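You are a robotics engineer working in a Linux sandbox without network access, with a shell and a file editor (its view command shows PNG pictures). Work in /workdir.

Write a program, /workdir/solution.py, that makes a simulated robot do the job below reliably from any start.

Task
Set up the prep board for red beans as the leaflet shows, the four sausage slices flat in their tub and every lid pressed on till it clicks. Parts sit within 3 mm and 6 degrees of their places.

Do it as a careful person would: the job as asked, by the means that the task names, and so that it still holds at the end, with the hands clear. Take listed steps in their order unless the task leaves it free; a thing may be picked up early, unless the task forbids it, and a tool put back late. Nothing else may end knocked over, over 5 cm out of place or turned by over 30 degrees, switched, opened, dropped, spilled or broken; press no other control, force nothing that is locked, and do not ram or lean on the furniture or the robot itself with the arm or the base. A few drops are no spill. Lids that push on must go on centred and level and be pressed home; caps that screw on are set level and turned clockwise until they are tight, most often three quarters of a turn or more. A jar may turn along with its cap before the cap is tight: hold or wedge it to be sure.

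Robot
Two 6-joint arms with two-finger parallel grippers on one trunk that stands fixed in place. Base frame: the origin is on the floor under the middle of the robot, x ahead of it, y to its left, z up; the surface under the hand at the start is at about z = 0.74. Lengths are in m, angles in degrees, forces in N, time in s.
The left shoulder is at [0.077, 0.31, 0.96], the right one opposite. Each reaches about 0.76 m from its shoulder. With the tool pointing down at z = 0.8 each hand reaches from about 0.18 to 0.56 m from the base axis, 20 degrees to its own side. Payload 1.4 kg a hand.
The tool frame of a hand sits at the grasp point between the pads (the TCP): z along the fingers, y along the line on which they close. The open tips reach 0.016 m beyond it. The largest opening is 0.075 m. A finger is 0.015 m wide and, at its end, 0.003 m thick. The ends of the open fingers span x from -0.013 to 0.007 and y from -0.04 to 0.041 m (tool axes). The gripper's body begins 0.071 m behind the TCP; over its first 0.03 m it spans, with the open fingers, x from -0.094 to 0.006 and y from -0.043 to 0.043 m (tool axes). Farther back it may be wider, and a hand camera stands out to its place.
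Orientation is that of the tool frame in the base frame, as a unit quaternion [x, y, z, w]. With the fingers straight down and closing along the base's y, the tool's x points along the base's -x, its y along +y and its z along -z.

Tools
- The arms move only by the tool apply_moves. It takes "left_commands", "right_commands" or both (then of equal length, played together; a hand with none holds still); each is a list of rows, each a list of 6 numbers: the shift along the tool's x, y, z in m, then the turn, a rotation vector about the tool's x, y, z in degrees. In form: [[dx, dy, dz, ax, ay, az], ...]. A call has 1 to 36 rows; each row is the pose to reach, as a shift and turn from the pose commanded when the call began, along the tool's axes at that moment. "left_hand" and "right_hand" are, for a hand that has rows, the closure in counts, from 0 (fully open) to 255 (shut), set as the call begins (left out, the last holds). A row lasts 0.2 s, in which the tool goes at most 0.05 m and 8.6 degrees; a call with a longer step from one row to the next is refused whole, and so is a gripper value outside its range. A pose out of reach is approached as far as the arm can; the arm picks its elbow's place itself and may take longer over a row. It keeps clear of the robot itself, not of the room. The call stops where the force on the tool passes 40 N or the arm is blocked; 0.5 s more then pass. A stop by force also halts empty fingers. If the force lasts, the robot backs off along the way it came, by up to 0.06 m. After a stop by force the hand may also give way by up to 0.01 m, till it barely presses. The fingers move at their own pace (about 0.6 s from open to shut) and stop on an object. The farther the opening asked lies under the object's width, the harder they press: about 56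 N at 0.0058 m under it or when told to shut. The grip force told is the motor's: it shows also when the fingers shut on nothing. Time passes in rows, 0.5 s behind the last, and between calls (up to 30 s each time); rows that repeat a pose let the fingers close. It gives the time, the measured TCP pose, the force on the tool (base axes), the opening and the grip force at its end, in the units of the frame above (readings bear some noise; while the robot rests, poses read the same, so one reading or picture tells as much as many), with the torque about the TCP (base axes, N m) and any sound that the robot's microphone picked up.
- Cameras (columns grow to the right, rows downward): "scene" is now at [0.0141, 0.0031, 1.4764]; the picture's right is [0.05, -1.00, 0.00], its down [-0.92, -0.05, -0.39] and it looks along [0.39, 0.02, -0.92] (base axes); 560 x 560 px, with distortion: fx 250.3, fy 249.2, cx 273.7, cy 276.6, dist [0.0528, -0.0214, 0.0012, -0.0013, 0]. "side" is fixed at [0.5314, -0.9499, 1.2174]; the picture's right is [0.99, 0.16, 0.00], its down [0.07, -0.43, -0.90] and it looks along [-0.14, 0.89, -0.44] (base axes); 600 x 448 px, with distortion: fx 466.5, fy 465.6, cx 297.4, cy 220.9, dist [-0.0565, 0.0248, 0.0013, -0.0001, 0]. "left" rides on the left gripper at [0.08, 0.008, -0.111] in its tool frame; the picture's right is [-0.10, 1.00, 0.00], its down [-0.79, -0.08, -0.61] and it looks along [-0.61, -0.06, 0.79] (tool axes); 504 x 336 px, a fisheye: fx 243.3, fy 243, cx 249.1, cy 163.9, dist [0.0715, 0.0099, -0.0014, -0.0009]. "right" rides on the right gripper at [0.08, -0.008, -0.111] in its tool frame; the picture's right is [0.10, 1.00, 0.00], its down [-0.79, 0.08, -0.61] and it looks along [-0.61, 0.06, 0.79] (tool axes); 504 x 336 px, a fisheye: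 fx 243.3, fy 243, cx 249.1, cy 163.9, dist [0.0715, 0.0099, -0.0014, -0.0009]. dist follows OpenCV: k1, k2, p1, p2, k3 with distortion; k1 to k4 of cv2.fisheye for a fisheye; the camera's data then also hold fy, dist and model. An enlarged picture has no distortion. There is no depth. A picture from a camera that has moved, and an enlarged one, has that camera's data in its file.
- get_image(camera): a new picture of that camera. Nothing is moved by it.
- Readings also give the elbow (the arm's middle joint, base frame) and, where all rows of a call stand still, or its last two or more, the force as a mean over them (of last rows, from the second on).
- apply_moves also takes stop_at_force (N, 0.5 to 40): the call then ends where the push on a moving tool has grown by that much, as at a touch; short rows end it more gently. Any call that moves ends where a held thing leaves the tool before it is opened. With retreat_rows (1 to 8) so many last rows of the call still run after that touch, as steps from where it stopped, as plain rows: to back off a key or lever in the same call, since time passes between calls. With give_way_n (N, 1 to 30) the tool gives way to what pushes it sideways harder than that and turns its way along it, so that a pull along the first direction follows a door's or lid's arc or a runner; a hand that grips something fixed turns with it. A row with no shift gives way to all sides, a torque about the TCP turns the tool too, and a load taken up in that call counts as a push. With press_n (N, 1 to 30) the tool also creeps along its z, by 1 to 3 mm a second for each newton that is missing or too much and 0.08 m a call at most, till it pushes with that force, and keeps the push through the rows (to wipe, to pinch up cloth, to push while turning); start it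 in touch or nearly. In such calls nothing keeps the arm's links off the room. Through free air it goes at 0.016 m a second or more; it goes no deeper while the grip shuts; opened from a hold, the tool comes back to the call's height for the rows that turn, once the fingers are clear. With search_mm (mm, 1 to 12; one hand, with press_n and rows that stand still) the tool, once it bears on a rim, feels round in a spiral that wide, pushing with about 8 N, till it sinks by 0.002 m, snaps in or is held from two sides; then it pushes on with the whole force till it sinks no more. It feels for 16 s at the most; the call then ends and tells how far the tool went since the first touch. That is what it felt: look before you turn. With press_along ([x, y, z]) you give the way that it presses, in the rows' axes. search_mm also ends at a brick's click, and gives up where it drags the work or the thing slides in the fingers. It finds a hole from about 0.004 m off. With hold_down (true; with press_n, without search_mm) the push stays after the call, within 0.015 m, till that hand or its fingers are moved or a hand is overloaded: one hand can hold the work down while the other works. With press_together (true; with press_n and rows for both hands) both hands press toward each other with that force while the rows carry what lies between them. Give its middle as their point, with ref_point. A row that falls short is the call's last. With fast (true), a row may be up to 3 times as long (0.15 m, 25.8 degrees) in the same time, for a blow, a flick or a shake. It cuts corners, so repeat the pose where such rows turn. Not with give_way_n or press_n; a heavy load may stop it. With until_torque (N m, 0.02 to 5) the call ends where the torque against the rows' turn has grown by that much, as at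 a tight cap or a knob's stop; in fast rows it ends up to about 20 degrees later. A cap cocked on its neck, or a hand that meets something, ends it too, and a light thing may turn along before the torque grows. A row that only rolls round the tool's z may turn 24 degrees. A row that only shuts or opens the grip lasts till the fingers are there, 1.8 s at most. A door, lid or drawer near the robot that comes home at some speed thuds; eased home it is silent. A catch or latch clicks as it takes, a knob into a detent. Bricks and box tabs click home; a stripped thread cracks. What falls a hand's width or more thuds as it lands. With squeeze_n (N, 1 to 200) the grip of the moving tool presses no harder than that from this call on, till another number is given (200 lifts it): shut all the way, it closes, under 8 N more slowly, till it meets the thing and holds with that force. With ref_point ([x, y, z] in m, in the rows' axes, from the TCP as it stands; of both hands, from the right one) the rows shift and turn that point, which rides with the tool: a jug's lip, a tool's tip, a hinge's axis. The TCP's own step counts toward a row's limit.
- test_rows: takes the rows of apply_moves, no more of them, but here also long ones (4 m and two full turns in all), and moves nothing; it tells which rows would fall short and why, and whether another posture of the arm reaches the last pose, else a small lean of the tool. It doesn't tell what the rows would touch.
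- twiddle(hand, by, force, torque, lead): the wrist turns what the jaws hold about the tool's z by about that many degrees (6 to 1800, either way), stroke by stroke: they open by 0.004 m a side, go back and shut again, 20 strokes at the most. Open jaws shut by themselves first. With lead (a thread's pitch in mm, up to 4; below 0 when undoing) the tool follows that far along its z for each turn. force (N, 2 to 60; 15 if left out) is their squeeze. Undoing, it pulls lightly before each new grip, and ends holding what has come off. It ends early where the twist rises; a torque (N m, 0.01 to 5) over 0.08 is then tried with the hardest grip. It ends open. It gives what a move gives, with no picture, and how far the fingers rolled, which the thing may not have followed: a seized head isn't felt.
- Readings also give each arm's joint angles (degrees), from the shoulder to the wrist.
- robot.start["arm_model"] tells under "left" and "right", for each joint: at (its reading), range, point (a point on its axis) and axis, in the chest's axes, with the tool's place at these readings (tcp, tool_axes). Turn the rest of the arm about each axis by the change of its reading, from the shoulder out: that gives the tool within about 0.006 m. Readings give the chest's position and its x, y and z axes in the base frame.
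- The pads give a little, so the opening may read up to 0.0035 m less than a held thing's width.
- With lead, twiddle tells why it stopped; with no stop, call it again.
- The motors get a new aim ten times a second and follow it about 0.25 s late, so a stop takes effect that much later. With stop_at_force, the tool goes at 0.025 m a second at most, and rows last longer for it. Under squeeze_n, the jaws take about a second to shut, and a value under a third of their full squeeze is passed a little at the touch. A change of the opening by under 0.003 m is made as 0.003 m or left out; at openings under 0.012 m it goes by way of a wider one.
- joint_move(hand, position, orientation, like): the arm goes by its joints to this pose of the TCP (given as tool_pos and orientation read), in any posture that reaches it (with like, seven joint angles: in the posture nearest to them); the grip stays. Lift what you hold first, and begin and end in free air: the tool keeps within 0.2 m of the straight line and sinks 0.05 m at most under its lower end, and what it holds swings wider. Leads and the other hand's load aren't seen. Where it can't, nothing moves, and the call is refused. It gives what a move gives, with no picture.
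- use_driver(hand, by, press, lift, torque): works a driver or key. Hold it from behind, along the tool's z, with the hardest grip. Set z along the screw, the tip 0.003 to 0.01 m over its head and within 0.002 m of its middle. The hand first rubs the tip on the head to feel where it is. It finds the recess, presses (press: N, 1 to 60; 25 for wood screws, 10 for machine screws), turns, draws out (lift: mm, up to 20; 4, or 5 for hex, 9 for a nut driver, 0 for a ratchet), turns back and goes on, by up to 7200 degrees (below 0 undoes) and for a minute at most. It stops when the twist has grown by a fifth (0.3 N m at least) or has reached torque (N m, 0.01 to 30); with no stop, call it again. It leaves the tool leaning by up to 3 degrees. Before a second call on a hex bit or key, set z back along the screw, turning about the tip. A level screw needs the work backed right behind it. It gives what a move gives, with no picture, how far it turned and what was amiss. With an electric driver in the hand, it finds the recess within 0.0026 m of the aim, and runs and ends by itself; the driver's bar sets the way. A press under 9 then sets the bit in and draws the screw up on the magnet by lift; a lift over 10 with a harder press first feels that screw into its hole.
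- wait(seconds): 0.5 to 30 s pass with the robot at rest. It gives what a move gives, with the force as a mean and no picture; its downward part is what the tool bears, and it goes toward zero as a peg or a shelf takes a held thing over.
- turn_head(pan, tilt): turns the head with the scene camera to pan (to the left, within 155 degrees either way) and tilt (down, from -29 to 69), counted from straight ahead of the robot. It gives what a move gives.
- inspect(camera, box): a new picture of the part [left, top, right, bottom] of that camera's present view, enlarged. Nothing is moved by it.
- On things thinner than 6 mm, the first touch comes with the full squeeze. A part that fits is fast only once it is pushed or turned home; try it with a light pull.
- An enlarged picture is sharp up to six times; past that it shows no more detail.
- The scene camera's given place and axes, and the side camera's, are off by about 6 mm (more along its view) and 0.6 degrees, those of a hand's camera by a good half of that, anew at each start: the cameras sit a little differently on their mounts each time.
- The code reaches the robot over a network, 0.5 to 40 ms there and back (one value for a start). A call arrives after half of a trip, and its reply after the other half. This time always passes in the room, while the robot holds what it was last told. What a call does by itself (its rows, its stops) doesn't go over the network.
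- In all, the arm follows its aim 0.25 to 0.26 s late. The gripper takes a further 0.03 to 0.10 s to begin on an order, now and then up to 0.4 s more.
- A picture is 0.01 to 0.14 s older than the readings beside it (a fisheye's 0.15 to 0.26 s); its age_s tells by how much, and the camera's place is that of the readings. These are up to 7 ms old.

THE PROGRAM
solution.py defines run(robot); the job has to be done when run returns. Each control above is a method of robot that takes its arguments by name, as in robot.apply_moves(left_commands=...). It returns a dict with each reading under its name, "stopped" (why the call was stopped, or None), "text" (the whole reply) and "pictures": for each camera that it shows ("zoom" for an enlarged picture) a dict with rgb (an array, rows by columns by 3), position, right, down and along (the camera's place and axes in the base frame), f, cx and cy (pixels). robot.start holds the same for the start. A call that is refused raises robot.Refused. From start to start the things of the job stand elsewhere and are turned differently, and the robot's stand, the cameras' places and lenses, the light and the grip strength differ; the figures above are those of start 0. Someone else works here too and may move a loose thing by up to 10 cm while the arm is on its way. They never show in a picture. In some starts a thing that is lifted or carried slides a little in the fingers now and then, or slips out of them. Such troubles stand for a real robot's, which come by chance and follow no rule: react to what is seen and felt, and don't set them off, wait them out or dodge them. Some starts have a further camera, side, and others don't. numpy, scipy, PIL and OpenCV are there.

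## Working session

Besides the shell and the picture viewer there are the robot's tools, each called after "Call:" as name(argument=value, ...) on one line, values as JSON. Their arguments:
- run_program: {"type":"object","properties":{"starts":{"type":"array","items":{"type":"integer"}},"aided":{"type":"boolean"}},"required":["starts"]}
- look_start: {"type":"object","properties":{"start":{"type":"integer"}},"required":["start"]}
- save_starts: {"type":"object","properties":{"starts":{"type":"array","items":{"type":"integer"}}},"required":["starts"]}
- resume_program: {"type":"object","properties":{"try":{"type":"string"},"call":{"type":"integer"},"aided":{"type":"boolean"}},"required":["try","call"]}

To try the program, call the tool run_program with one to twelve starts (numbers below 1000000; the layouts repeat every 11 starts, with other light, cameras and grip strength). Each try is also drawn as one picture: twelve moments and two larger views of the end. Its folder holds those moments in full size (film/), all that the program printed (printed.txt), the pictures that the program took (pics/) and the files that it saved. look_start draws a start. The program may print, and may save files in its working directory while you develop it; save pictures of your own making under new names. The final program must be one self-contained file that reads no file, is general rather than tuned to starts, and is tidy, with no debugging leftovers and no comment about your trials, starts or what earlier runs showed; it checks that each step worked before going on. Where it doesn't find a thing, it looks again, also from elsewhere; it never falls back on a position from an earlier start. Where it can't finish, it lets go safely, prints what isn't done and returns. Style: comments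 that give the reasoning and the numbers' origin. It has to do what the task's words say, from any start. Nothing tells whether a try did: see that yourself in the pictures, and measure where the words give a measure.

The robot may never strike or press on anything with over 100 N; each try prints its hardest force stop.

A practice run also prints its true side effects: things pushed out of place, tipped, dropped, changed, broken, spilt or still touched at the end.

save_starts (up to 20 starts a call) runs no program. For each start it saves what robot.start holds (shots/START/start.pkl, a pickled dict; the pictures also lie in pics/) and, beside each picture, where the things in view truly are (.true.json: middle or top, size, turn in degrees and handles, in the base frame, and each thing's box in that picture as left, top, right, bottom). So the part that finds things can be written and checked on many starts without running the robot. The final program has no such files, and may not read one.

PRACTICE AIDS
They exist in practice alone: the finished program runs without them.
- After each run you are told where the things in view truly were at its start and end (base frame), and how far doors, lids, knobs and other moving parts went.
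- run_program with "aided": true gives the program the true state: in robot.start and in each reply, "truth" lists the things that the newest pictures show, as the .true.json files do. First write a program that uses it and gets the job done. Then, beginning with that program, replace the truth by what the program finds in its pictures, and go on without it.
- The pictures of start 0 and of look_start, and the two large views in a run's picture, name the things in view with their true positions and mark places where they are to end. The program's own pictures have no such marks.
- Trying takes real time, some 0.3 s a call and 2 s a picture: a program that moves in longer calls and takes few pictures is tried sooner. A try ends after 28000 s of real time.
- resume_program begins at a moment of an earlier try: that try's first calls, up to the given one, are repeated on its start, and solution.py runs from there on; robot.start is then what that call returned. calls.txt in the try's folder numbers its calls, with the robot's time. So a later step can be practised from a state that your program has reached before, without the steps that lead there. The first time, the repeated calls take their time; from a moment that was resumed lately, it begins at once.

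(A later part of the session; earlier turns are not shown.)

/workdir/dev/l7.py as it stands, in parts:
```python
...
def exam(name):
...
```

```bash
cd /workdir; cat src/s5*.py | tail -n +301; cat dev/hooks.py; cat dev/mk.sh; cat dev/sm.py; cat dev/ds.sh; cat dev/rng.sh
```

```text
def spread_out(spots, gap):
    """The spots in their order, but for those within gap of an earlier one."""
    while len(spots):
        yield spots[0]
        spots = spots[norm(spots - spots[0]) > gap]


def plan_stopover(picks, onward, room, part, rest=ANY_TURN, away_from=None):
    """The best move to a spot from which one of the onward stances can go on with the part, or None."""
    def strain(options, spots):
        # How far a hand reaches with ease grows with its tilt.
        return np.min([np.abs(norm((spots - arm_base(s.hand.side))[:, :2]) - 0.42 - 0.22 * math.sin(s.hold.tilt))
                       + 0.03 * (s.cost - options[0].cost) for s in options], 0)

    moves = []
    spots = free_spots(room, part)
    if away_from is not None:
        spots = spots[norm(spots - away_from) > 0.13]
    order = np.argsort(np.maximum(strain(picks, spots), strain(onward, spots)))
    for tried, spot in enumerate(spread_out(spots[order], 0.029)):
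        if tried >= (12 if moves else 60):
            break
        then = np.min([Move(Stance(s.hand, s.hold, spot, room), s, rest).remaining for s in onward], 0)
        if then.min() < (moves[0].cost if moves else math.inf):
            moves = by_cost(moves + [Move(pick, Stance(pick.hand, pick.hold, spot, room), then) for pick in picks])
    return moves[0] if moves else None


def shortlist(options):
    """For each hand its best stance and two with ever more tilt, which reach farther."""
    chosen = []
    for option in options:
        same = [other.hold.tilt for other in chosen if other.hand is option.hand]
        if len(same) < 3 and all(option.hold.tilt > tilt + 9 * DEG for tilt in same):
            chosen.append(option)
    return chosen


def shows_label_end(middle):
    """For each heading, whether the camera has an end of a label in view whose middle points this way."""
    # The camera is on the side away from the heading, and shows 35 degrees to either side well.
    return np.abs(np.abs(wrap(HEADINGS + math.pi - middle)) - LABEL_ARC / 2 * DEG) < 35 * DEG


def plan_move(hands, scene, part, turn=None):
    """The next move of a part toward its goal, where it may have to arrive turned by some angle.

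    It leads to the goal or to a stopover; if there is no way, it is None."""
    room = Room(scene, [part])
    picks = stances(hands, part, part.pose.p, room)
    puts = stances(hands, part, scene.goal(part), Room(scene, [part, scene.host(part)]), LEAVING)
    rest = ANY_TURN
    for put in puts:
        # A steep hand sees and presses better, so the last stance counts double.
        put.costs, put.for_good = 2 * put.costs, True
        if turn is not None:
            # The exact heading will lie somewhere between this one and the next.
            put.costs = ndimage.maximum_filter1d(put.costs, 3, mode='wrap')
            put.costs += 0.6 * ~shows_label_end(scene.board.front)
            rest = np.where(np.arange(36) == round(turn / HEADINGS[1]) % 36, 0, math.inf)
    puts = by_cost(puts)
    if not picks or not puts:
        return None
    moves = by_cost(Move(pick, put, rest) for pick in picks for put in puts
                    if pick.hand is put.hand and (pick.hold.tilt, pick.hold.bite) == (put.hold.tilt, put.hold.bite))
    # Every further grasp is a risk of its own.
    detour = 1.0
    if not moves or moves[0].cost > picks[0].cost + puts[0].cost + 2 * detour:
        stopover = plan_stopover(shortlist(picks), shortlist(puts), room, part, rest)
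        if stopover and (not moves or stopover.cost + detour < moves[0].cost):
            return stopover
    if moves:
        return moves[0]
    return plan_fetch(picks, room, part) if picks[0].hold.tilt > 20 * DEG else None


def plan_fetch(picks, room, part, away_from=None):
    """A move that brings the part to where a steep hand can take it, or None."""
    if not picks:
        return None
    steep = copy.copy(picks[0])
    steep.hold, steep.costs = Hold(part, 10 * DEG, 0.0), ANY_TURN
    return plan_stopover(shortlist(picks), [steep], room, part, away_from=away_from)


def plan_rescue(hands, scene, coming):
    """A move that fetches a loose part before the coming one shuts it in at its goal, or None."""
    for part in scene.loose:
        if part is coming or part.fallen or norm(part.pose.p - scene.goal(coming)) > 0.24:
            continue
        now, then = (stances(hands, part, part.pose.p, room)
                     for room in (Room(scene, [part]), Room(scene, [part, coming], [coming])))
        if now and (not then or then[0].cost > now[0].cost + 1):
            move = plan_fetch(now, Room(scene, [part], scene.tubs + scene.lids), part)
            if move:
                return move
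    return None


def plan_clearing(hands, scene, part):
    """A move that sets aside a loose neighbour which keeps the hands from the part, or None."""
    for other in sorted(scene.loose, key=lambda other: norm(other.pose.p - part.pose.p))[1:4]:
        room = Room(scene, [part, other])
        if not other.fallen and (clasps(hands, part, room) if part.fallen else stances(hands, part, part.pose.p, room)):
            room = Room(scene, [other])
            move = plan_fetch(stances(hands, other, other.pose.p, room), room, other, part.pose.p)
            if move:
                return move
    return None


def clasps(hands, part, room):
    """The stances for taking a fallen part: across its round, or end to end if it lies."""
    lean, height = min(part.pose.lean, 179 * DEG), part.height
    # It is held near the end that is to be uppermost, so that the slanted hand keeps off the table.
    inset = min(0.015, height / 4)
    grips = [(rot_y(sign * lean) @ UP, height - inset if lean < 110 * DEG else inset) for sign in (1, -1)]
    if abs(lean - 90 * DEG) < 10 * DEG:
        grips += [(rot_x(sign * 90 * DEG) @ UP, height / 2) for sign in (1, -1)]
    options = [Clasp(part, tilt * DEG, axis, along) for axis, along in grips for tilt in range(-55, 70, 5)]
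    return by_cost(Stance(hand, hold, part.spot, room, headings=hold.headings) for hand in hands for hold in options)


Step = collections.namedtuple('Step', 'cost pick put')


def plan_righting(hands, scene, part, at_once=False):
    """A move that stands a fallen part up, or else lays it where that can be done next, or None.

    The hand tips it about the line on which the fingers close."""
    room = Room(scene, [part])
    picks = clasps(hands, part, room)
    spots = free_spots(room, part)
    spots = spots[np.argsort(norm(spots - part.spot))]

    def puts(hand, hold):
        """Stances on two spots, as near to the part as may be, at each of some distances from the arm."""
        distances = norm((spots - arm_base(hand.side))[:, :2])
        for distance in np.arange(0.27, 0.6, 0.06) if abs(hold.tilt) < 70 * DEG else ():
            for spot in itertools.islice(spread_out(spots[np.abs(distances - distance) < 0.015], 0.1), 2):
                yield Stance(hand, hold, spot, room)

    def standing_up(pick):
        # Let go at up to half the lean at which it would topple, it drops onto its foot.
        most = math.atan2(2 * part.radius, part.height) / 2
        for share in () if pick.hold.endwise else (0, 0.5, 1):
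            for put in puts(pick.hand, pick.hold.leaning(share * most)):
                yield Step(pick.cost + put.cost + 0.7 * share, pick, put)

    def laying_down(pick):
        for put in puts(pick.hand, pick.hold if pick.hold.endwise else pick.hold.leaning(90 * DEG)):
            # The hand can tip it up best at 0.28 m if its top points away from the arm, else at 0.48 m.
            azimuth, distance = bearing(pick.hand.side, put.spot)
            away = np.cos(HEADINGS + direction(put.hold.axis) - azimuth)
            put.costs += ((distance - 0.38 + 0.1 * away) / 0.06) ** 2
            yield Step(pick.cost + put.cost, pick, put.facing(HEADINGS[put.costs.argmin()]))

    steps = by_cost(step for pick in picks for step in standing_up(pick))
    if not steps and not at_once:
        steps, now, tried = by_cost(step for pick in picks for step in laying_down(pick)), part.pose, []
        for step in steps:
            laid = part.posed(step.put.spot, rot_z(step.put.heading) @ swing(UP, step.put.hold.axis))
            if len(tried) < 8 and all(norm(laid.p - other.p) > 0.03 for other in tried):
                tried.append(laid)
                part.pose = laid
                onward, part.pose = plan_righting(hands, scene, part, True), now
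                if onward:
                    return step
    return steps[0] if steps else None


class Drag:
    """Drawing a flat part nearer with the shut fingertips on its top. The hand lies on its
    side for this: with its camera off the table it can tilt more, and so reaches farther."""

    def __init__(self, hand, axes, pull):
        self.hand, self.axes, self.pull = hand, axes, pull

    def tool(self, foot, height):
        # A little short of the middle, so that the part trails straight.
        return Pose(foot + UP * height + unit(self.pull) * 0.005 - self.axes @ (0, 0, TIP), self.axes)


def plan_drag(hands, scene, part, beyond):
    """The best way to draw a flat part toward the nearer arm if it is beyond this distance, or None."""
    hand = min(hands, key=lambda h: bearing(h.side, part.pose.p)[1])
    azimuth, distance = bearing(hand.side, part.pose.p)
    room, best = Room(scene, [part]), (math.inf, None)
    if part.kind not in ('lid', 'slice') or distance < beyond:
        return None
    for veer in np.arange(-45, 46, 15) * DEG:
        # 0.65 m is within easy reach.
        lengths = np.arange(0.005, max(distance - 0.65, 0.03) / math.cos(veer), 0.005)
        way = part.pose.p - lengths[:, None] * rot_z(azimuth + veer)[:, 0]
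        free = np.cumprod(room.table_room(way) > part.radius + 0.008).sum()
        if free < 3:
            continue
        for tilt, roll, turn in itertools.product((60, 55, 50), (90, -90), (0, 15, -15)):
            drag = Drag(hand, tool_axes(azimuth + turn * DEG, tilt * DEG) @ rot_z(roll * DEG), way[free - 1] - part.pose.p)
            cost = max(stance_cost(hand, drag.tool(foot, part.height), foot, room, 0.0)
                       for foot in line(part.pose.p, way[free - 1], 4, 0))
            cost += abs(veer) + 30 * max(0.0, bearing(hand.side, way[free - 1])[1] - 0.66)
            best = min(best, (cost, drag), key=lambda pair: pair[0])
    return best[1]


def plan_look(hands, scene, part, liking):
    """A stance from which an empty hand has a close, slanting view of a part, or None.

    liking tells for each heading by how much it is preferred."""
    room, others, options = Room(scene), Room(scene, [part]), []
    for hand, tilt in itertools.product(hands, (5, 20, 35, 50)):
        stance = Stance(hand, Hold(part, tilt * DEG, -0.06, -0.03), part.spot, room, FULL_OPENING)
        stance.costs -= liking
        for i in np.flatnonzero(stance.costs < math.inf):
            eye = stance.hold.tool(part.spot, HEADINGS[i]).world(camera_mount(hand.side).p)
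            sight = line(eye, part.spot + UP * part.rise / 2, 25, 0)
            stance.costs[i] += 2 * (others.to_parts(sight).min(initial=1.0) < 0.008)
        options.append(stance.facing(HEADINGS[stance.costs.argmin()]))
    return next(iter(by_cost(options)), None)


def cruising(side, tool, load):
    """The pose, raised till the hand and its load pass over everything on the table."""
    balls = BODY_BALLS[side]
    points = np.r_[FINGER_POINTS + (0, 0.04, 0), FINGER_POINTS * (1, -1, 1) - (0, 0.04, 0), load]
    lowest = min(tool.world(points)[:, 2].min(), (tool.world(balls[:, :3])[:, 2] - balls[:, 3]).min())
    return tool.shifted(UP * max(0.0, CRUISE_Z - lowest))


def plan_route(hand, goal, room):
    """Poses from where the hand is to above goal: up, then across, if need be drawn in on the way."""
    side, load = hand.side, hand.load
    start, end = cruising(side, hand.pose, load), cruising(side, goal, load)
    direct = sweep(side, start, end)
    middle = direct[len(direct) // 2]
    azimuth, distance = bearing(side, middle.p)
    heading = math.atan2(-middle.R[0, 1], middle.R[1, 1])
    vias = [[]] + [[Pose(middle.p + rot_z(azimuth) @ (radius - distance, 0, rise), rot_z(turn) @ middle.R)]
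                   for rise in (0, 0.05) for radius in (distance - 0.04, distance - 0.1, 0.42, 0.5)
                   for turn in (0, wrap(azimuth - heading))]
    # An empty hand may tilt as it likes.
    for via, way in itertools.product(vias, (sweep,) if hand.held else (sweep, joint_sweep)):
        stops = [start] + via + [end]
        poses = [cruising(side, pose, load) for a, b in zip(stops, stops[1:]) for pose in way(side, a, b)]
        joints = [hand.calibration.reaching(pose, JOINT_SPARE) for pose in poses]
        if all(q is not None for q in joints):
            gaps = [room.clearance(side, pose, q, FULL_OPENING, load) for pose, q in zip(poses, joints)]
            if min(gaps) >= min(0.008, gaps[0], gaps[-1]):
                return [start] + poses
    return None


import pickle,time as _time
np.set_printoptions(precision=4,suppress=True,linewidth=200)
MM=np.array([1e3,1e3,1e3,1/DEG,1/DEG,1/DEG])
LOG=open('log.txt','w'); REC=[]; N=[0]; VIEWS=[]
_print=print
def log(*a): _print(f'[{N[0]}]',*a,file=LOG,flush=True)
def r1(v,k=1): return np.round(np.asarray(v,float),k).tolist()
class Spy:
    def __init__(s,robot): s._r=robot; s.start=robot.start; s.Refused=robot.Refused
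    def __getattr__(s,n):
        f=getattr(s._r,n)
        def g(**k):
            r=f(**k); N[0]+=1
            if 'truth' in r and r['truth']: TRUTH[:]=r['truth']; track(r['truth'])
            if r.get('heard') and n!='apply_moves': log('HEARD',n,r['heard'])
            return r
        return g
TRUTH=[]; KNOWN=[]; JOB=[None]
def track(T):
    # logs true moves of things that no hand holds
    for t in T:
        c=np.array(t['centre']); same=[k for k in KNOWN if k['name']==t['name']]
        k=min(same,key=lambda k:norm(np.array(k['centre'])-c)) if same else None
        if k is None or norm(np.array(k['centre'])-c)>.003 or abs((k.get('tilt') or 0)-(t.get('tilt') or 0))>8:
            j=JOB[0]; held=j and j.out and j.out.held
            if held and norm(j.out.pose.p-c)<.05:
                continue
            if N[0]>12: log('   TRUE new place',t['name'],t['centre'],'tilt',t.get('tilt'),'nearest old',k and k['centre'])
            if k is not None and t['name'] not in('tub lid','thick sausage slice'): KNOWN.remove(k)
            KNOWN.append(t)
def save(view,things,others,name,scale=1.5):
    im=cv2.resize(view.rgb,None,fx=scale,fy=scale,interpolation=cv2.INTER_CUBIC)[...,::-1].copy()
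    tr=Trace(view,things,others); f,c,v=tr.measure(2.0)
    for u,ff,cc,vv in zip(tr.pixels,f,c,v):
        if vv: cv2.circle(im,tuple((((u+.5)*scale-.5)*8).astype(int)),8,(255,255,0) if cc>.2 and abs(ff)<1.2 else (255,0,255),-1,shift=3)
    cv2.putText(im,name,(5,20),0,.7,(0,0,255),2); cv2.imwrite(name+'.jpg',im)
def wrapm(cls,name,after=None,before=None):
    f=getattr(cls,name)
    def g(self,*a,**k):
        if before: before(self,*a,**k)
        r=f(self,*a,**k)
        if after: after(self,r,*a,**k)
        return r
    setattr(cls,name,g)
def _send(h,r,commands,opening=None,*a,**k):
    rp=h.reply; extra=[l for l in rp['text'].split('\n') if l.split(':')[0].strip() not in rp and 'truth' not in l[:12] and not l.startswith(('head','stopped'))]
    log(f"  {h.side[0]} send n={len(commands)} t={rp['time']} {k or ''} op={opening} z={h.pose.p[2]:.4f} err={r1((commands[-1] if commands else h.command).step_to(h.reading)*MM)} F={r1(h.force)} w={h.opening} g={rp[h.side+'_grip_force']}",'TOUCH' if r else '',*[e[:200] for e in extra],*[f'{k}={rp[k]}' for k in rp if 'sound' in k or 'heard' in k])
    if commands: REC.append((N[0],h.side,commands[-1].p,commands[-1].R,h.reading.p,h.reading.R,h.force,rp[h.side+'_ft_torque'],rp[h.side+'_joint angles'],r))
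wrapm(Hand,'send',_send)
def _pv(h,f,view,scene,point,bold):
    log('  view',None if f is None else (round(float(f.overall),2),f.points_on_edge),'corr',r1(h.calibration.expected.step_to(view.pose)*MM),'' if f is None else {str(t):round(float(f.support[t]),2) for t in f.things if f.seen[t]>.4 and (f.support[t]<.5 or norm(t.pose.p-point)<.045)})
    for t in scene.parts:
        if t is not h.held and norm(t.middle-point)<.02: log('   target',t,true_err(t,scene))
    if not h.held: save(view,[t for t in scene.things if t.kind!='leaflet'],scene.things,f'v{N[0]:04d}')
wrapm(Hand,'place_view',_pv)
def _sh0(h,view,scene): h._ih=h.in_hand
def _sh(h,r,view,scene):
    log('  held',h.held,round(float(r),2),'SUSPECT '+str(r1(h._ih.step_to(h.suspected)*MM)) if h.suspected else '','change',r1(h._ih.step_to(h.in_hand)*MM),'lean',round(h.held.pose.lean/DEG,1),'foot',h.held.pose.p,true_err(h.held,scene))
    save(view,[t for t in scene.things if t.kind!='leaflet'],scene.things,f'v{N[0]:04d}')
wrapm(Hand,'see_held',_sh,_sh0)
wrapm(Hand,'see_fingers',lambda h,r,v:log('  fingers',r,r1(camera_mount(h.side).step_to(h.mount)*MM)))
def desc(st): return f"{st.hold.part} {type(st.hold).__name__} {st.hand.side} tilt {round(st.hold.tilt/DEG)} bite {st.hold.bite*1e3:.0f} rel {round(wrap(st.heading-bearing(st.hand.side,st.spot)[0])/DEG)} at {st.spot} r={bearing(st.hand.side,st.spot)[1]:.3f} cost {st.cost:.1f}"
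for _n in ('take','set_down','seat','fill_in','put_on','press_home'):
    if hasattr(Job,_n): wrapm(Job,_n,None,lambda j,st,*a,_n=_n,**k:log(_n.upper(),*a,desc(st) if isinstance(st,Stance) else st))
wrapm(Job,'draw_in',None,lambda j,d,p:log('DRAW_IN',p,p.pose.p,d.hand.side,d.pull))
wrapm(Job,'examine',lambda j,r,p:log('  examined',p,desc(r[0]),'support',round(float(r[1]),2),'lean',round(p.pose.lean/DEG),true_err(p,j.scene)))
wrapm(Hand,'stroke',None,lambda h,p,f:log('  STROKE',f))
wrapm(Job,'seek',None,lambda j,p:log('SEEK',p))
wrapm(Hand,'lower',lambda h,r,*a:log('  lower',h.held,'left',r1(r*1e3)))
wrapm(Scene,'forget',None,lambda sc,p:p.pose and log('FORGET',p,p.pose.p,p in sc.placed))
def _rv(sc,view):
    pickle.dump(dict(n=N[0],png=cv2.imencode('.png',view.rgb)[1],usable=cv2.imencode('.png',view.usable.astype(np.uint8))[1],focal=view.focal,centre=view.centre,pose=(view.pose.p,view.pose.R),parts=[None if p.pose is None else (p.pose.p,p.pose.R,p.doubt) for p in sc.all_parts],placed=[sc.all_parts.index(p) for p in sc.placed],board=(sc.board.pose.p,sc.board.pose.R,sc.board.doubt),leaflet=sc.leaflet and (sc.leaflet.pose.p,sc.leaflet.pose.R),wall=sc.wall,truth=list(KNOWN)),open(f'head{N[0]:04d}.pkl','wb'))
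wrapm(Scene,'review',lambda sc,r,v:r and log('  REVIEW doubts',[str(p) for p in r]),_rv)
def lab(j,p):
    c=true_of(p,j.scene); m=p.label_middles()
    if not c: return ''
    return f"label known={p.label_known} n={len(m)} err={wrap(direction(p.pose.R@m.mean(0))-direction(j.scene.board.pose.R[:,0])+direction(TB[0].R[:,0])-(c[1]['yaw']-90)*DEG)/DEG:.1f}"
wrapm(Job,'find_label',lambda j,r,p:log('FIND_LABEL',p,r,lab(j,p)))
wrapm(Job,'let_go',None,lambda j,st:st.hand.held.kind=='jar' and log('  letting go',lab(j,st.hand.held),'heading',round(st.heading/DEG)))
wrapm(Job,'inspect',lambda j,r,p:log('INSPECTED',p,'none' if p.pose is None else f'{p.middle} lean {p.pose.lean/DEG:.0f} dir {direction(p.pose.R[:,2])/DEG:.0f} {true_err(p,j.scene)}'),lambda j,p:log('INSPECT',p,p.middle,round(p.pose.lean/DEG)))
wrapm(Scene,'make_out',lambda sc,r,v,p,near:(log('  made out',r,p.pose and (round(float(cap_evidence(v,p,sc.things)),2),round(float(rim_contrast(v,p)),2))),p.pose and save(v,[p],sc.things,f'm{N[0]:04d}')))
def print(*a): log('PRINT',*a)
for _n in ('survey','first_survey'):
    wrapm(Job,_n,lambda j,r,*a,_n=_n,**k:log(_n.upper(),len(j.scene.parts),'missing',[str(p) for p in j.scene.all_parts if p.pose is None]))
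def dump(j):
    pickle.dump(REC,open('rec.pkl','wb'))

NAMES={('tub','yellow'):'celery tub',('tub','green'):'pepper tub',('tub','white'):'onion tub',('tub','red'):'sausage tub',('jar','orange'):'cajun seasoning jar',('jar','black'):'black pepper jar',('jar','yellow'):'bouillon jar',('jar','brown'):'thyme jar',('slice','meat'):'thick sausage slice'}
TB=[None]
def true_of(part,scene):
    b=[t for t in TRUTH if t['name']=='prep board']
    if b: TB[0]=Pose(np.array(b[0]['centre'])+[0,0,.011],rot_z(b[0]['yaw']*DEG))
    if TB[0] is None: return None
    M=scene.board.pose@TB[0].inverse()
    c=[(M.world(t['centre']),t) for t in TRUTH if t['name']==NAMES.get((part.kind,part.colour),'tub lid' if part.kind=='lid' else '')]
    return min(c,key=lambda a:norm(a[0]-part.middle)) if c else None
def true_err(part,scene):
    c=true_of(part,scene)
    return '' if c is None else f"| est-true {r1((part.middle-c[0])*1e3)} tilt {c[1].get('tilt')}"
def _keep(h,view,scene,point,bold):
    st=dict(n=N[0],png=cv2.imencode('.png',view.rgb)[1],lens={k:getattr(view,k) for k in('focal','centre','model','dist')},side=h.side,point=point,reading=(h.reading.p,h.reading.R),mount=(h.mount.p,h.mount.R),mount_doubt=h.mount_doubt,opening=h.opening,
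      cal=(h.calibration.state.copy(),h.calibration.doubt.copy(),h.calibration.last_view.p,h.calibration.last_view.R),held=scene.all_parts.index(h.held) if h.held else None,in_hand=(h.in_hand.p,h.in_hand.R) if h.held else None,
      parts=[None if p.pose is None else (p.pose.p,p.pose.R,p.doubt) for p in scene.all_parts],board=(scene.board.pose.p,scene.board.pose.R,scene.board.doubt),leaflet=scene.leaflet and (scene.leaflet.pose.p,scene.leaflet.pose.R),wall=scene.wall,truth=list(TRUTH))
    with open('views.pkl','ab') as f: pickle.dump(st,f)
wrapm(Hand,'place_view',None,_keep)

def run(robot):
    j=JOB[0]=Job(Spy(robot))
    try:
        try: j.work()
        except Trouble as t: print('Giving up',t)
        j.withdraw(); j.report()
    except Exception as e:
        import traceback; log(traceback.format_exc()); _print('CRASH',repr(e)[:200])
    finally:
        dump(j); log('END',[str(p) for p in j.scene.all_parts[1:] if not j.scene.is_done(p)])
#!/bin/bash
cd /workdir/dev && cat "$@" > ../solution.py
# short summary of runs
import sys,re,glob
for d in sys.argv[1:]:
  for d in sorted(glob.glob(f'/workdir/runs/{d}*')):
    L=open(d+'/log.txt').read().split('\n'); print('==',d.split('/')[-1],L[-2][:200])
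    o=[]
    for l in L:
        n=l.split(' ')[0]
        if re.search('PRINT|FORGET|SEEK|SUSPECT|REVIEW|Traceback|Error|HEARD',l): o.append(l[:75])
        elif 'STROKE' in l or 'DRAW_IN' in l: o.append(n+l.split()[1][:4])
        elif 'examined' in l: o.append(n+'ex '+l.split()[2][:3]+' '+re.search(r'support (\S+ lean \d+)',l).group(1).replace(' lean ','/')+' '+(re.search(r'tilt (\d+)$',l) or [0,'?'])[1])
        elif 'lower' in l and 'lid' in l: o.append(n+'low '+l.split()[-1])
    o=[re.sub(r' +',' ',x.replace('PRINT Trouble: the','T').replace('Not done','ND')) for x in o if 'Not done' not in x]
    print('; '.join(o)[:1300])
#!/bin/bash
grep -E "DROP|INSPECTED|PRINT|SEEK|Error|FORGET|TRUE new|Clasp|DRAW_IN|END" ../runs/$1/log.txt | awk -v a=${2:-0} -v b=${3:-9999} '{n=substr($1,2)+0} n>=a&&n<=b' | awk '/FORGET/{f=$0;next} /TRUE new/{if(c++>1)next} !/TRUE new/{c=0} {print}' | sed -E 's/ at \[[^]]*\] r=/ r=/g; s/bite -?[0-9]+ //g; s/ +/ /g; s/(thick )?sausage slice/slice/g; s/nearest old.*//; s/PRINT Trouble: the/T/; s/TRUE new place/TRUE/' | grep -v "let go on purpose" | cut -c1-120
#!/bin/bash
awk -v a=$2 -v b=$3 '{n=substr($1,2)+0} n>=a&&n<=b' /workdir/runs/$1/log.txt | grep -v "${4:-zzzz}" | sed -E 's/err=\[[^]]*\] //; s/ +/ /g; s/.pace.: //; s/.lag.: 0.022,? ?//; s/nearest old.*//; s/ op=None//; s/ t=[0-9.]+//; s/.stop_at_force.: /F/; s/.rest.: /r/' | cut -c1-${5:-170}; echo
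```

```bash
cd /workdir/dev; cat ed.py; grep -h examined ../runs/03[89]*/log.txt | grep lid | sed -E 's/.*examined (\S+) lid.*support/\1/' | awk '{print $1,$2,$4,$NF}' | tr '\n' ';'; cat x12.py
```

```text
def edit(path,*pairs):
    s=open(path).read()
    for a,b in pairs:
        assert s.count(a)==1,(path,s.count(a),a)
        s=s.replace(a,b)
    open(path,'w').write(s)
def between(path,a,b,new):
    s=open(path).read(); assert s.count(a)==1,(a,s.count(a)); i=s.index(a); j=s.index(b,i+1) if b else len(s)
    open(path,'w').write(s[:i]+new+s[j:])
def ed(name,a,b):
    import glob
    edit(glob.glob(f'/workdir/src/{name}*')[0],(a,b))
def bt(name,a,b,new):
    import glob
    between(glob.glob(f'/workdir/src/{name}*')[0],a,b,new)
red 0.66 2 0;white 0.77 2 0;green 0.56 0 0;yellow 0.48 1 0;yellow 0.59 1 0;green 0.43 1 0;white 0.65 0 0;red 0.57 1 0;yellow 0.62 0 0;green 0.5 0 0;white 0.65 10 11;white 0.56 2 0;red 0.38 2 0;yellow 0.58 8 9;yellow 0.64 1 0;green 0.49 11 0;green 0.47 10 0;green 0.48 10 0;white 0.72 11 13;white 0.72 11 13;white 0.7 11 13;white 0.65 11 13;white 0.68 10 12;red 0.42 2 12;yellow 0.58 0 0;green 0.49 11 0;green 0.45 11 0;green 0.39 2 0;white 0.72 1 0;red 0.73 1 0;red 0.51 1 0;white 0.72 1 0;green 0.51 1 0;yellow 0.62 1 0;yellow 0.69 12 9;yellow 0.89 0 0;green 0.44 9 18;green 0.44 10 18;green 0.17 11 18;white 0.83 11 13;white 0.81 12 13;white 1.0 12 13;white 0.78 1 0;red 0.72 11 0;red 0.72 12 0;red 0.56 11 0;red 0.54 11 0;red 0.46 0 0;red 0.85 13 0;red 0.69 11 0;white 0.67 12 14;white 0.67 12 14;white 0.65 12 14;white 0.67 12 14;white 0.78 1 0;green 0.65 12 12;green 0.56 0 0;yellow 0.89 11 12;yellow 0.57 1 0;red 0.61 10 0;red 0.72 1 0;white 0.8 0 0;green 0.67 12 12;green 0.5 1 0;yellow 0.91 10 12;yellow 0.7 1 0;# stress: every lid is first put on off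 centre; on every other one the rubbing does nothing
_po=Job.put_on; TRIED=[]; RNG=np.random.default_rng(1)
def put_on(j,st):
    lid=st.hand.held; g=j.scene.goal
    if lid not in TRIED:
        TRIED.append(lid); off=rot_z(RNG.uniform(0,7))[:,0]*RNG.uniform(.004,.0065); log('DROP off centre',off)
        j.scene.goal=lambda p:g(p)+off
    try: return _po(j,st)
    finally: j.scene.goal=g
Job.put_on=put_on
_st=Hand.stroke
def stroke(h,poses,f):
    if len(TRIED)==2: return log('DROP no stroke')
    return _st(h,poses,f)
Hand.stroke=stroke
```

```bash
cd /workdir/dev; grep -H examined ../runs/038*/log.txt | grep "green lid" | sed -E 's/.*runs.//; s/examined.*support//' ; ls ../runs | tail -12
```

```text
038_start60/log.txt:[410]    0.56 lean 0 | est-true [2.0, 0.3, -1.9] tilt 0
038_start61/log.txt:[283]    0.43 lean 1 | est-true [0.1, 0.7, -0.6] tilt 0
038_start62/log.txt:[321]    0.5 lean 0 | est-true [1.5, 0.6, -0.9] tilt 0
038_start63/log.txt:[303]    0.49 lean 11 | est-true [-2.7, -4.8, 1.4] tilt 0
038_start63/log.txt:[313]    0.47 lean 10 | est-true [-3.1, -5.8, 1.8] tilt 0
038_start63/log.txt:[323]    0.48 lean 10 | est-true [-3.9, -5.3, 1.9] tilt 0
038_start64/log.txt:[330]    0.49 lean 11 | est-true [-5.5, -1.8, 1.4] tilt 0
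038_start64/log.txt:[338]    0.45 lean 11 | est-true [-6.6, -2.0, 2.0] tilt 0
038_start64/log.txt:[346]    0.39 lean 2 | est-true [-2.0, -0.2, 0.9] tilt 0
038_start65/log.txt:[324]    0.51 lean 1 | est-true [0.8, -0.7, -0.8] tilt 0
037_start56
037_start57
037_start58
038_start60
038_start61
038_start62
038_start63
038_start64
038_start65
039_start63
039_start66
039_start67
```

```bash
cd /workdir/dev; cat l7.py; cat lib.py
```

```text
from l6 import *
import os
if not os.path.exists('ex.pkl'):
    X=[];P=[]
    for d in sorted(glob.glob('/workdir/runs/03[2-9]_*')+glob.glob('/workdir/runs/04*_*')):
        run=d.split('/')[-1]; L=open(d+'/log.txt').read(); V=None
        try: V={s['n']:s for s in views(run)}
        except Exception: continue
        for m in re.finditer(r'\[(\d+)\]   examined (\w+) lid.* est-true \[([^]]*)\] tilt (\d+)',L):
            if m[2]!='red' and int(m[1]) in V: X.append((run,int(m[1]),m[2],int(m[4]),V[int(m[1])]))
        for m in re.finditer(r'\[(\d+)\]    target (\w+) lid',L):
            st=V.get(int(m[1]))
            if st and st['held'] is None and st['point'][2]<.76 and run[:3] in('037','038'): P.append((run,int(m[1]),m[2],st))
    pickle.dump((X,P),open('ex.pkl','wb'))
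X,P=pickle.load(open('ex.pkl','rb'))
def exam(name):
    g=lib; R=[]
    for run,n,col,tilt,st in X:
        h,v,scene,f=g.restore(st); part=[p for p in scene.lids if p.colour==col][0]
        part.pose=Pose(scene.host(part).top-LID_RESTING*UP)
        poses=[part.pose]+[part.pose.nudged(np.r_[0.004 * low + 0.002 * UP, 12 * DEG * axis]) for low, axis in zip(*ring(8))]
        doubt = spread(0.0012, (1.5 * DEG, 1.5 * DEG, 0)); fits=[]
        for part.pose in poses: fits.append((g.Fit(v, {part: doubt}, scene.things, FIXED, 0).support[part], part.pose))
        lv=[s for s,p in fits if p.lean<5*DEG] or [0]; ln=[s for s,p in fits if p.lean>=5*DEG] or [0]
        R.append((tilt,max(lv),max(ln)))
    R=np.array(R); a=R[:,0]<5
    print(name,'level: sup',np.sort(R[a,1])[:6].round(2),'lean-level worst',np.sort(R[a,2]-R[a,1])[-6:].round(2),'n',a.sum(),'| leaning: diff',np.sort(R[~a,2]-R[~a,1]).round(2),flush=True)
def picks(name):
    R=collections.defaultdict(list)
    for run,n,col,st in P:
        h,v,sc,f=lib.restore(st); p=[p for p in sc.lids if p.colour==col][0]
        R[col].append(f.support[p] if f else 0)
    print(name,{c:(np.sort(r)[:3].round(2).tolist(),np.mean(r).round(2)) for c,r in R.items()},flush=True)
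def radii(t,j,l):
    patch('s2',"'tub': (0.027,",f"'tub': ({t},"); patch('s2',"'jar': (0.018,",f"'jar': ({j},"); patch('s2',"'lid': (0.0303,",f"'lid': ({l},")
if __name__=='__main__':
  if sys.argv[1]=='0':
    exam('base'); picks('base'); test('mouth notop',mouth,notop); exam('notop'); picks('notop')
  else:
    test('notop',notop); test('mouth notop radii',mouth,notop,lambda:radii(.0267,.0178,.0301),kinds=('lid','tub','jar'),perts=(0,)); exam('radii')
    test('mouth notop radii',mouth,notop,lambda:radii(.0267,.0178,.0301),perts=(-.004,.004))
    test('mouth notop radii rnd',mouth,notop,lambda:rnd(.0018),perts=(0,))
import glob,pickle,json,sys,time
for _f in sorted(glob.glob('/workdir/src/s*.py')): exec(compile(open(_f).read(),_f,'exec'))
np.set_printoptions(precision=4,suppress=True,linewidth=200)
NAMES={'celery tub':('tub','yellow'),'pepper tub':('tub','green'),'onion tub':('tub','white'),'sausage tub':('tub','red'),'cajun seasoning jar':('jar','orange'),'black pepper jar':('jar','black'),'bouillon jar':('jar','yellow'),'thyme jar':('jar','brown'),'thick sausage slice':('slice','meat')}
def truth_things(s):
    T={}
    for f in glob.glob(f'/workdir/shots/{s}/pics/*.true.json'):
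        for t in json.load(open(f))['things']: T[(t['name'],tuple(t['centre']))]=t
    out=[]
    for t in T.values():
        c=np.array(t['centre'])
        if t['name']=='prep board': out.insert(0,Board(Pose(c+[0,0,.011],rot_z(t['yaw']*DEG))))
        elif t['name'] in NAMES: out.append(Part(*NAMES[t['name']],Pose(c-[0,0,t['size'][2]/2])))
    return out
def draw(view,things,others=None,scale=2,reach=2.0):
    im=cv2.resize((view.rgb*(0.6+0.4*view.usable[...,None])).astype(np.uint8),None,fx=scale,fy=scale,interpolation=cv2.INTER_CUBIC)[...,::-1].copy()
    tr=Trace(view,things,others or things); f,c,v=tr.measure(reach)
    for u,ff,cc,vv in zip(tr.pixels,f,c,v):
        if vv: cv2.circle(im,tuple((((u+.5)*scale-.5)*8).astype(int)),8,(255,255,0) if cc>.2 and abs(ff)<1.2 else (255,0,255),-1,shift=3)
    return im
def grid(ims,cols,name):
    h=max(i.shape[0] for i in ims); w=max(i.shape[1] for i in ims); o=np.zeros((h*((len(ims)-1)//cols+1),w*cols,3),np.uint8)
    for k,i in enumerate(ims): o[k//cols*h:k//cols*h+i.shape[0],k%cols*w:k%cols*w+i.shape[1]]=i
    cv2.imwrite(f'/workdir/pics/{name}.png',o)
def views(d):
    out=[]
    with open(f'/workdir/runs/{d}/views.pkl','rb') as f:
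        while True:
            try: out.append(pickle.load(f))
            except EOFError: return out
def restore(st,fit=True):
    """hand, view, scene of a logged hand view"""
    sc=Scene()
    for p,s in zip(sc.all_parts,st['parts']):
        if s is not None: p.pose=Pose(s[0],s[1]); p.doubt=s[2]
    sc.board=Board(Pose(*st['board'][:2])); sc.leaflet=st['leaflet'] and Leaflet(Pose(*st['leaflet'])); sc.wall=st['wall']
    h=Hand.__new__(Hand); h.side=st['side']; h.calibration=c=Calibration(h.side); c.state,c.doubt=st['cal'][0].copy(),st['cal'][1].copy(); c.last_view=Pose(*st['cal'][2:])
    h.reading=Pose(*st['reading']); h.mount=Pose(*st['mount']); h.mount_doubt=st['mount_doubt']; h.opening=st['opening']; h.suspected=None
    h.held=None if st['held'] is None else sc.all_parts[st['held']]; h.in_hand=st['in_hand'] and Pose(*st['in_hand'])
    L=st['lens']; v=View(dict(rgb=cv2.imdecode(st['png'],1),f=L['focal'][0],fy=L['focal'][1],cx=L['centre'][0],cy=L['centre'][1],model=L['model'],dist=L['dist'],position=[0,0,0],right=[1,0,0],down=[0,1,0],along=[0,0,1]))
    f=None
    if fit:
        f=h.place_view(v,sc,st['point'],8)
        if h.held: h.see_held(v,sc)
    return h,v,sc,f
def load(f):
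    d=json.load(open(f[:-4]+'.json')); d['rgb']=cv2.imread(f)[...,::-1].copy(); return d
TNAME={v:k for k,v in NAMES.items()}
def true_entry(st,part):
    c=[t for t in st['truth'] if t['name']==TNAME.get((part.kind,part.colour))]
    return min(c,key=lambda t:norm(np.array(t['centre'])-part.middle)) if c else None
def head(run,n):
    st=pickle.load(open(f'/workdir/runs/{run}/head{n:04d}.pkl','rb'))
    sc=Scene()
    for p,s in zip(sc.all_parts,st['parts']):
        if s is not None: p.pose=Pose(s[0],s[1]); p.doubt=s[2]
    sc.placed=[sc.all_parts[i] for i in st['placed']]; sc.clicked=[p for p in sc.placed if p.kind=='lid']
    sc.board=Board(Pose(*st['board'][:2])); sc.leaflet=st['leaflet'] and Leaflet(Pose(*st['leaflet'])); sc.wall=st['wall']
    v=View(dict(rgb=cv2.imdecode(st['png'],1),f=st['focal'][0],cx=st['centre'][0],cy=st['centre'][1],position=[0,0,0],right=[1,0,0],down=[0,1,0],along=[0,0,1]),Pose(*st['pose']))
    v.usable=cv2.imdecode(st['usable'],0).astype(np.float32)
    return v,sc,st
def crop(v,p,half=70,scale=4):
    u=v.project(np.array(p,float)).astype(int); im=cv2.getRectSubPix(v.rgb,(2*half,2*half),(float(u[0]),float(u[1])))
    return cv2.resize(im,None,fx=scale,fy=scale,interpolation=cv2.INTER_CUBIC)[...,::-1].copy()
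```

```bash
cd /workdir/dev; rm -f ex.pkl; time python3 -c "
from l7 import *
exam('now')
"
```

```text
now level: sup [0.46 0.5  0.5  0.52 0.52 0.54] lean-level worst [-0.04  0.    0.04  0.04  0.06  0.11] n 62 | leaning: diff [0.07 0.13 0.15 0.15 0.17 0.17 0.19 0.22 0.25 0.26 0.26 0.28 0.3  0.3  0.3  0.33 0.35 0.37 0.38 0.41 0.41 0.46 0.46 0.52 0.58]
real	0m33.558s
user	0m55.117s
sys	0m1.767s
```

```bash
cd /workdir/dev; ./mk.sh ../src/s*.py hooks.py
```

```text
(no output)
```

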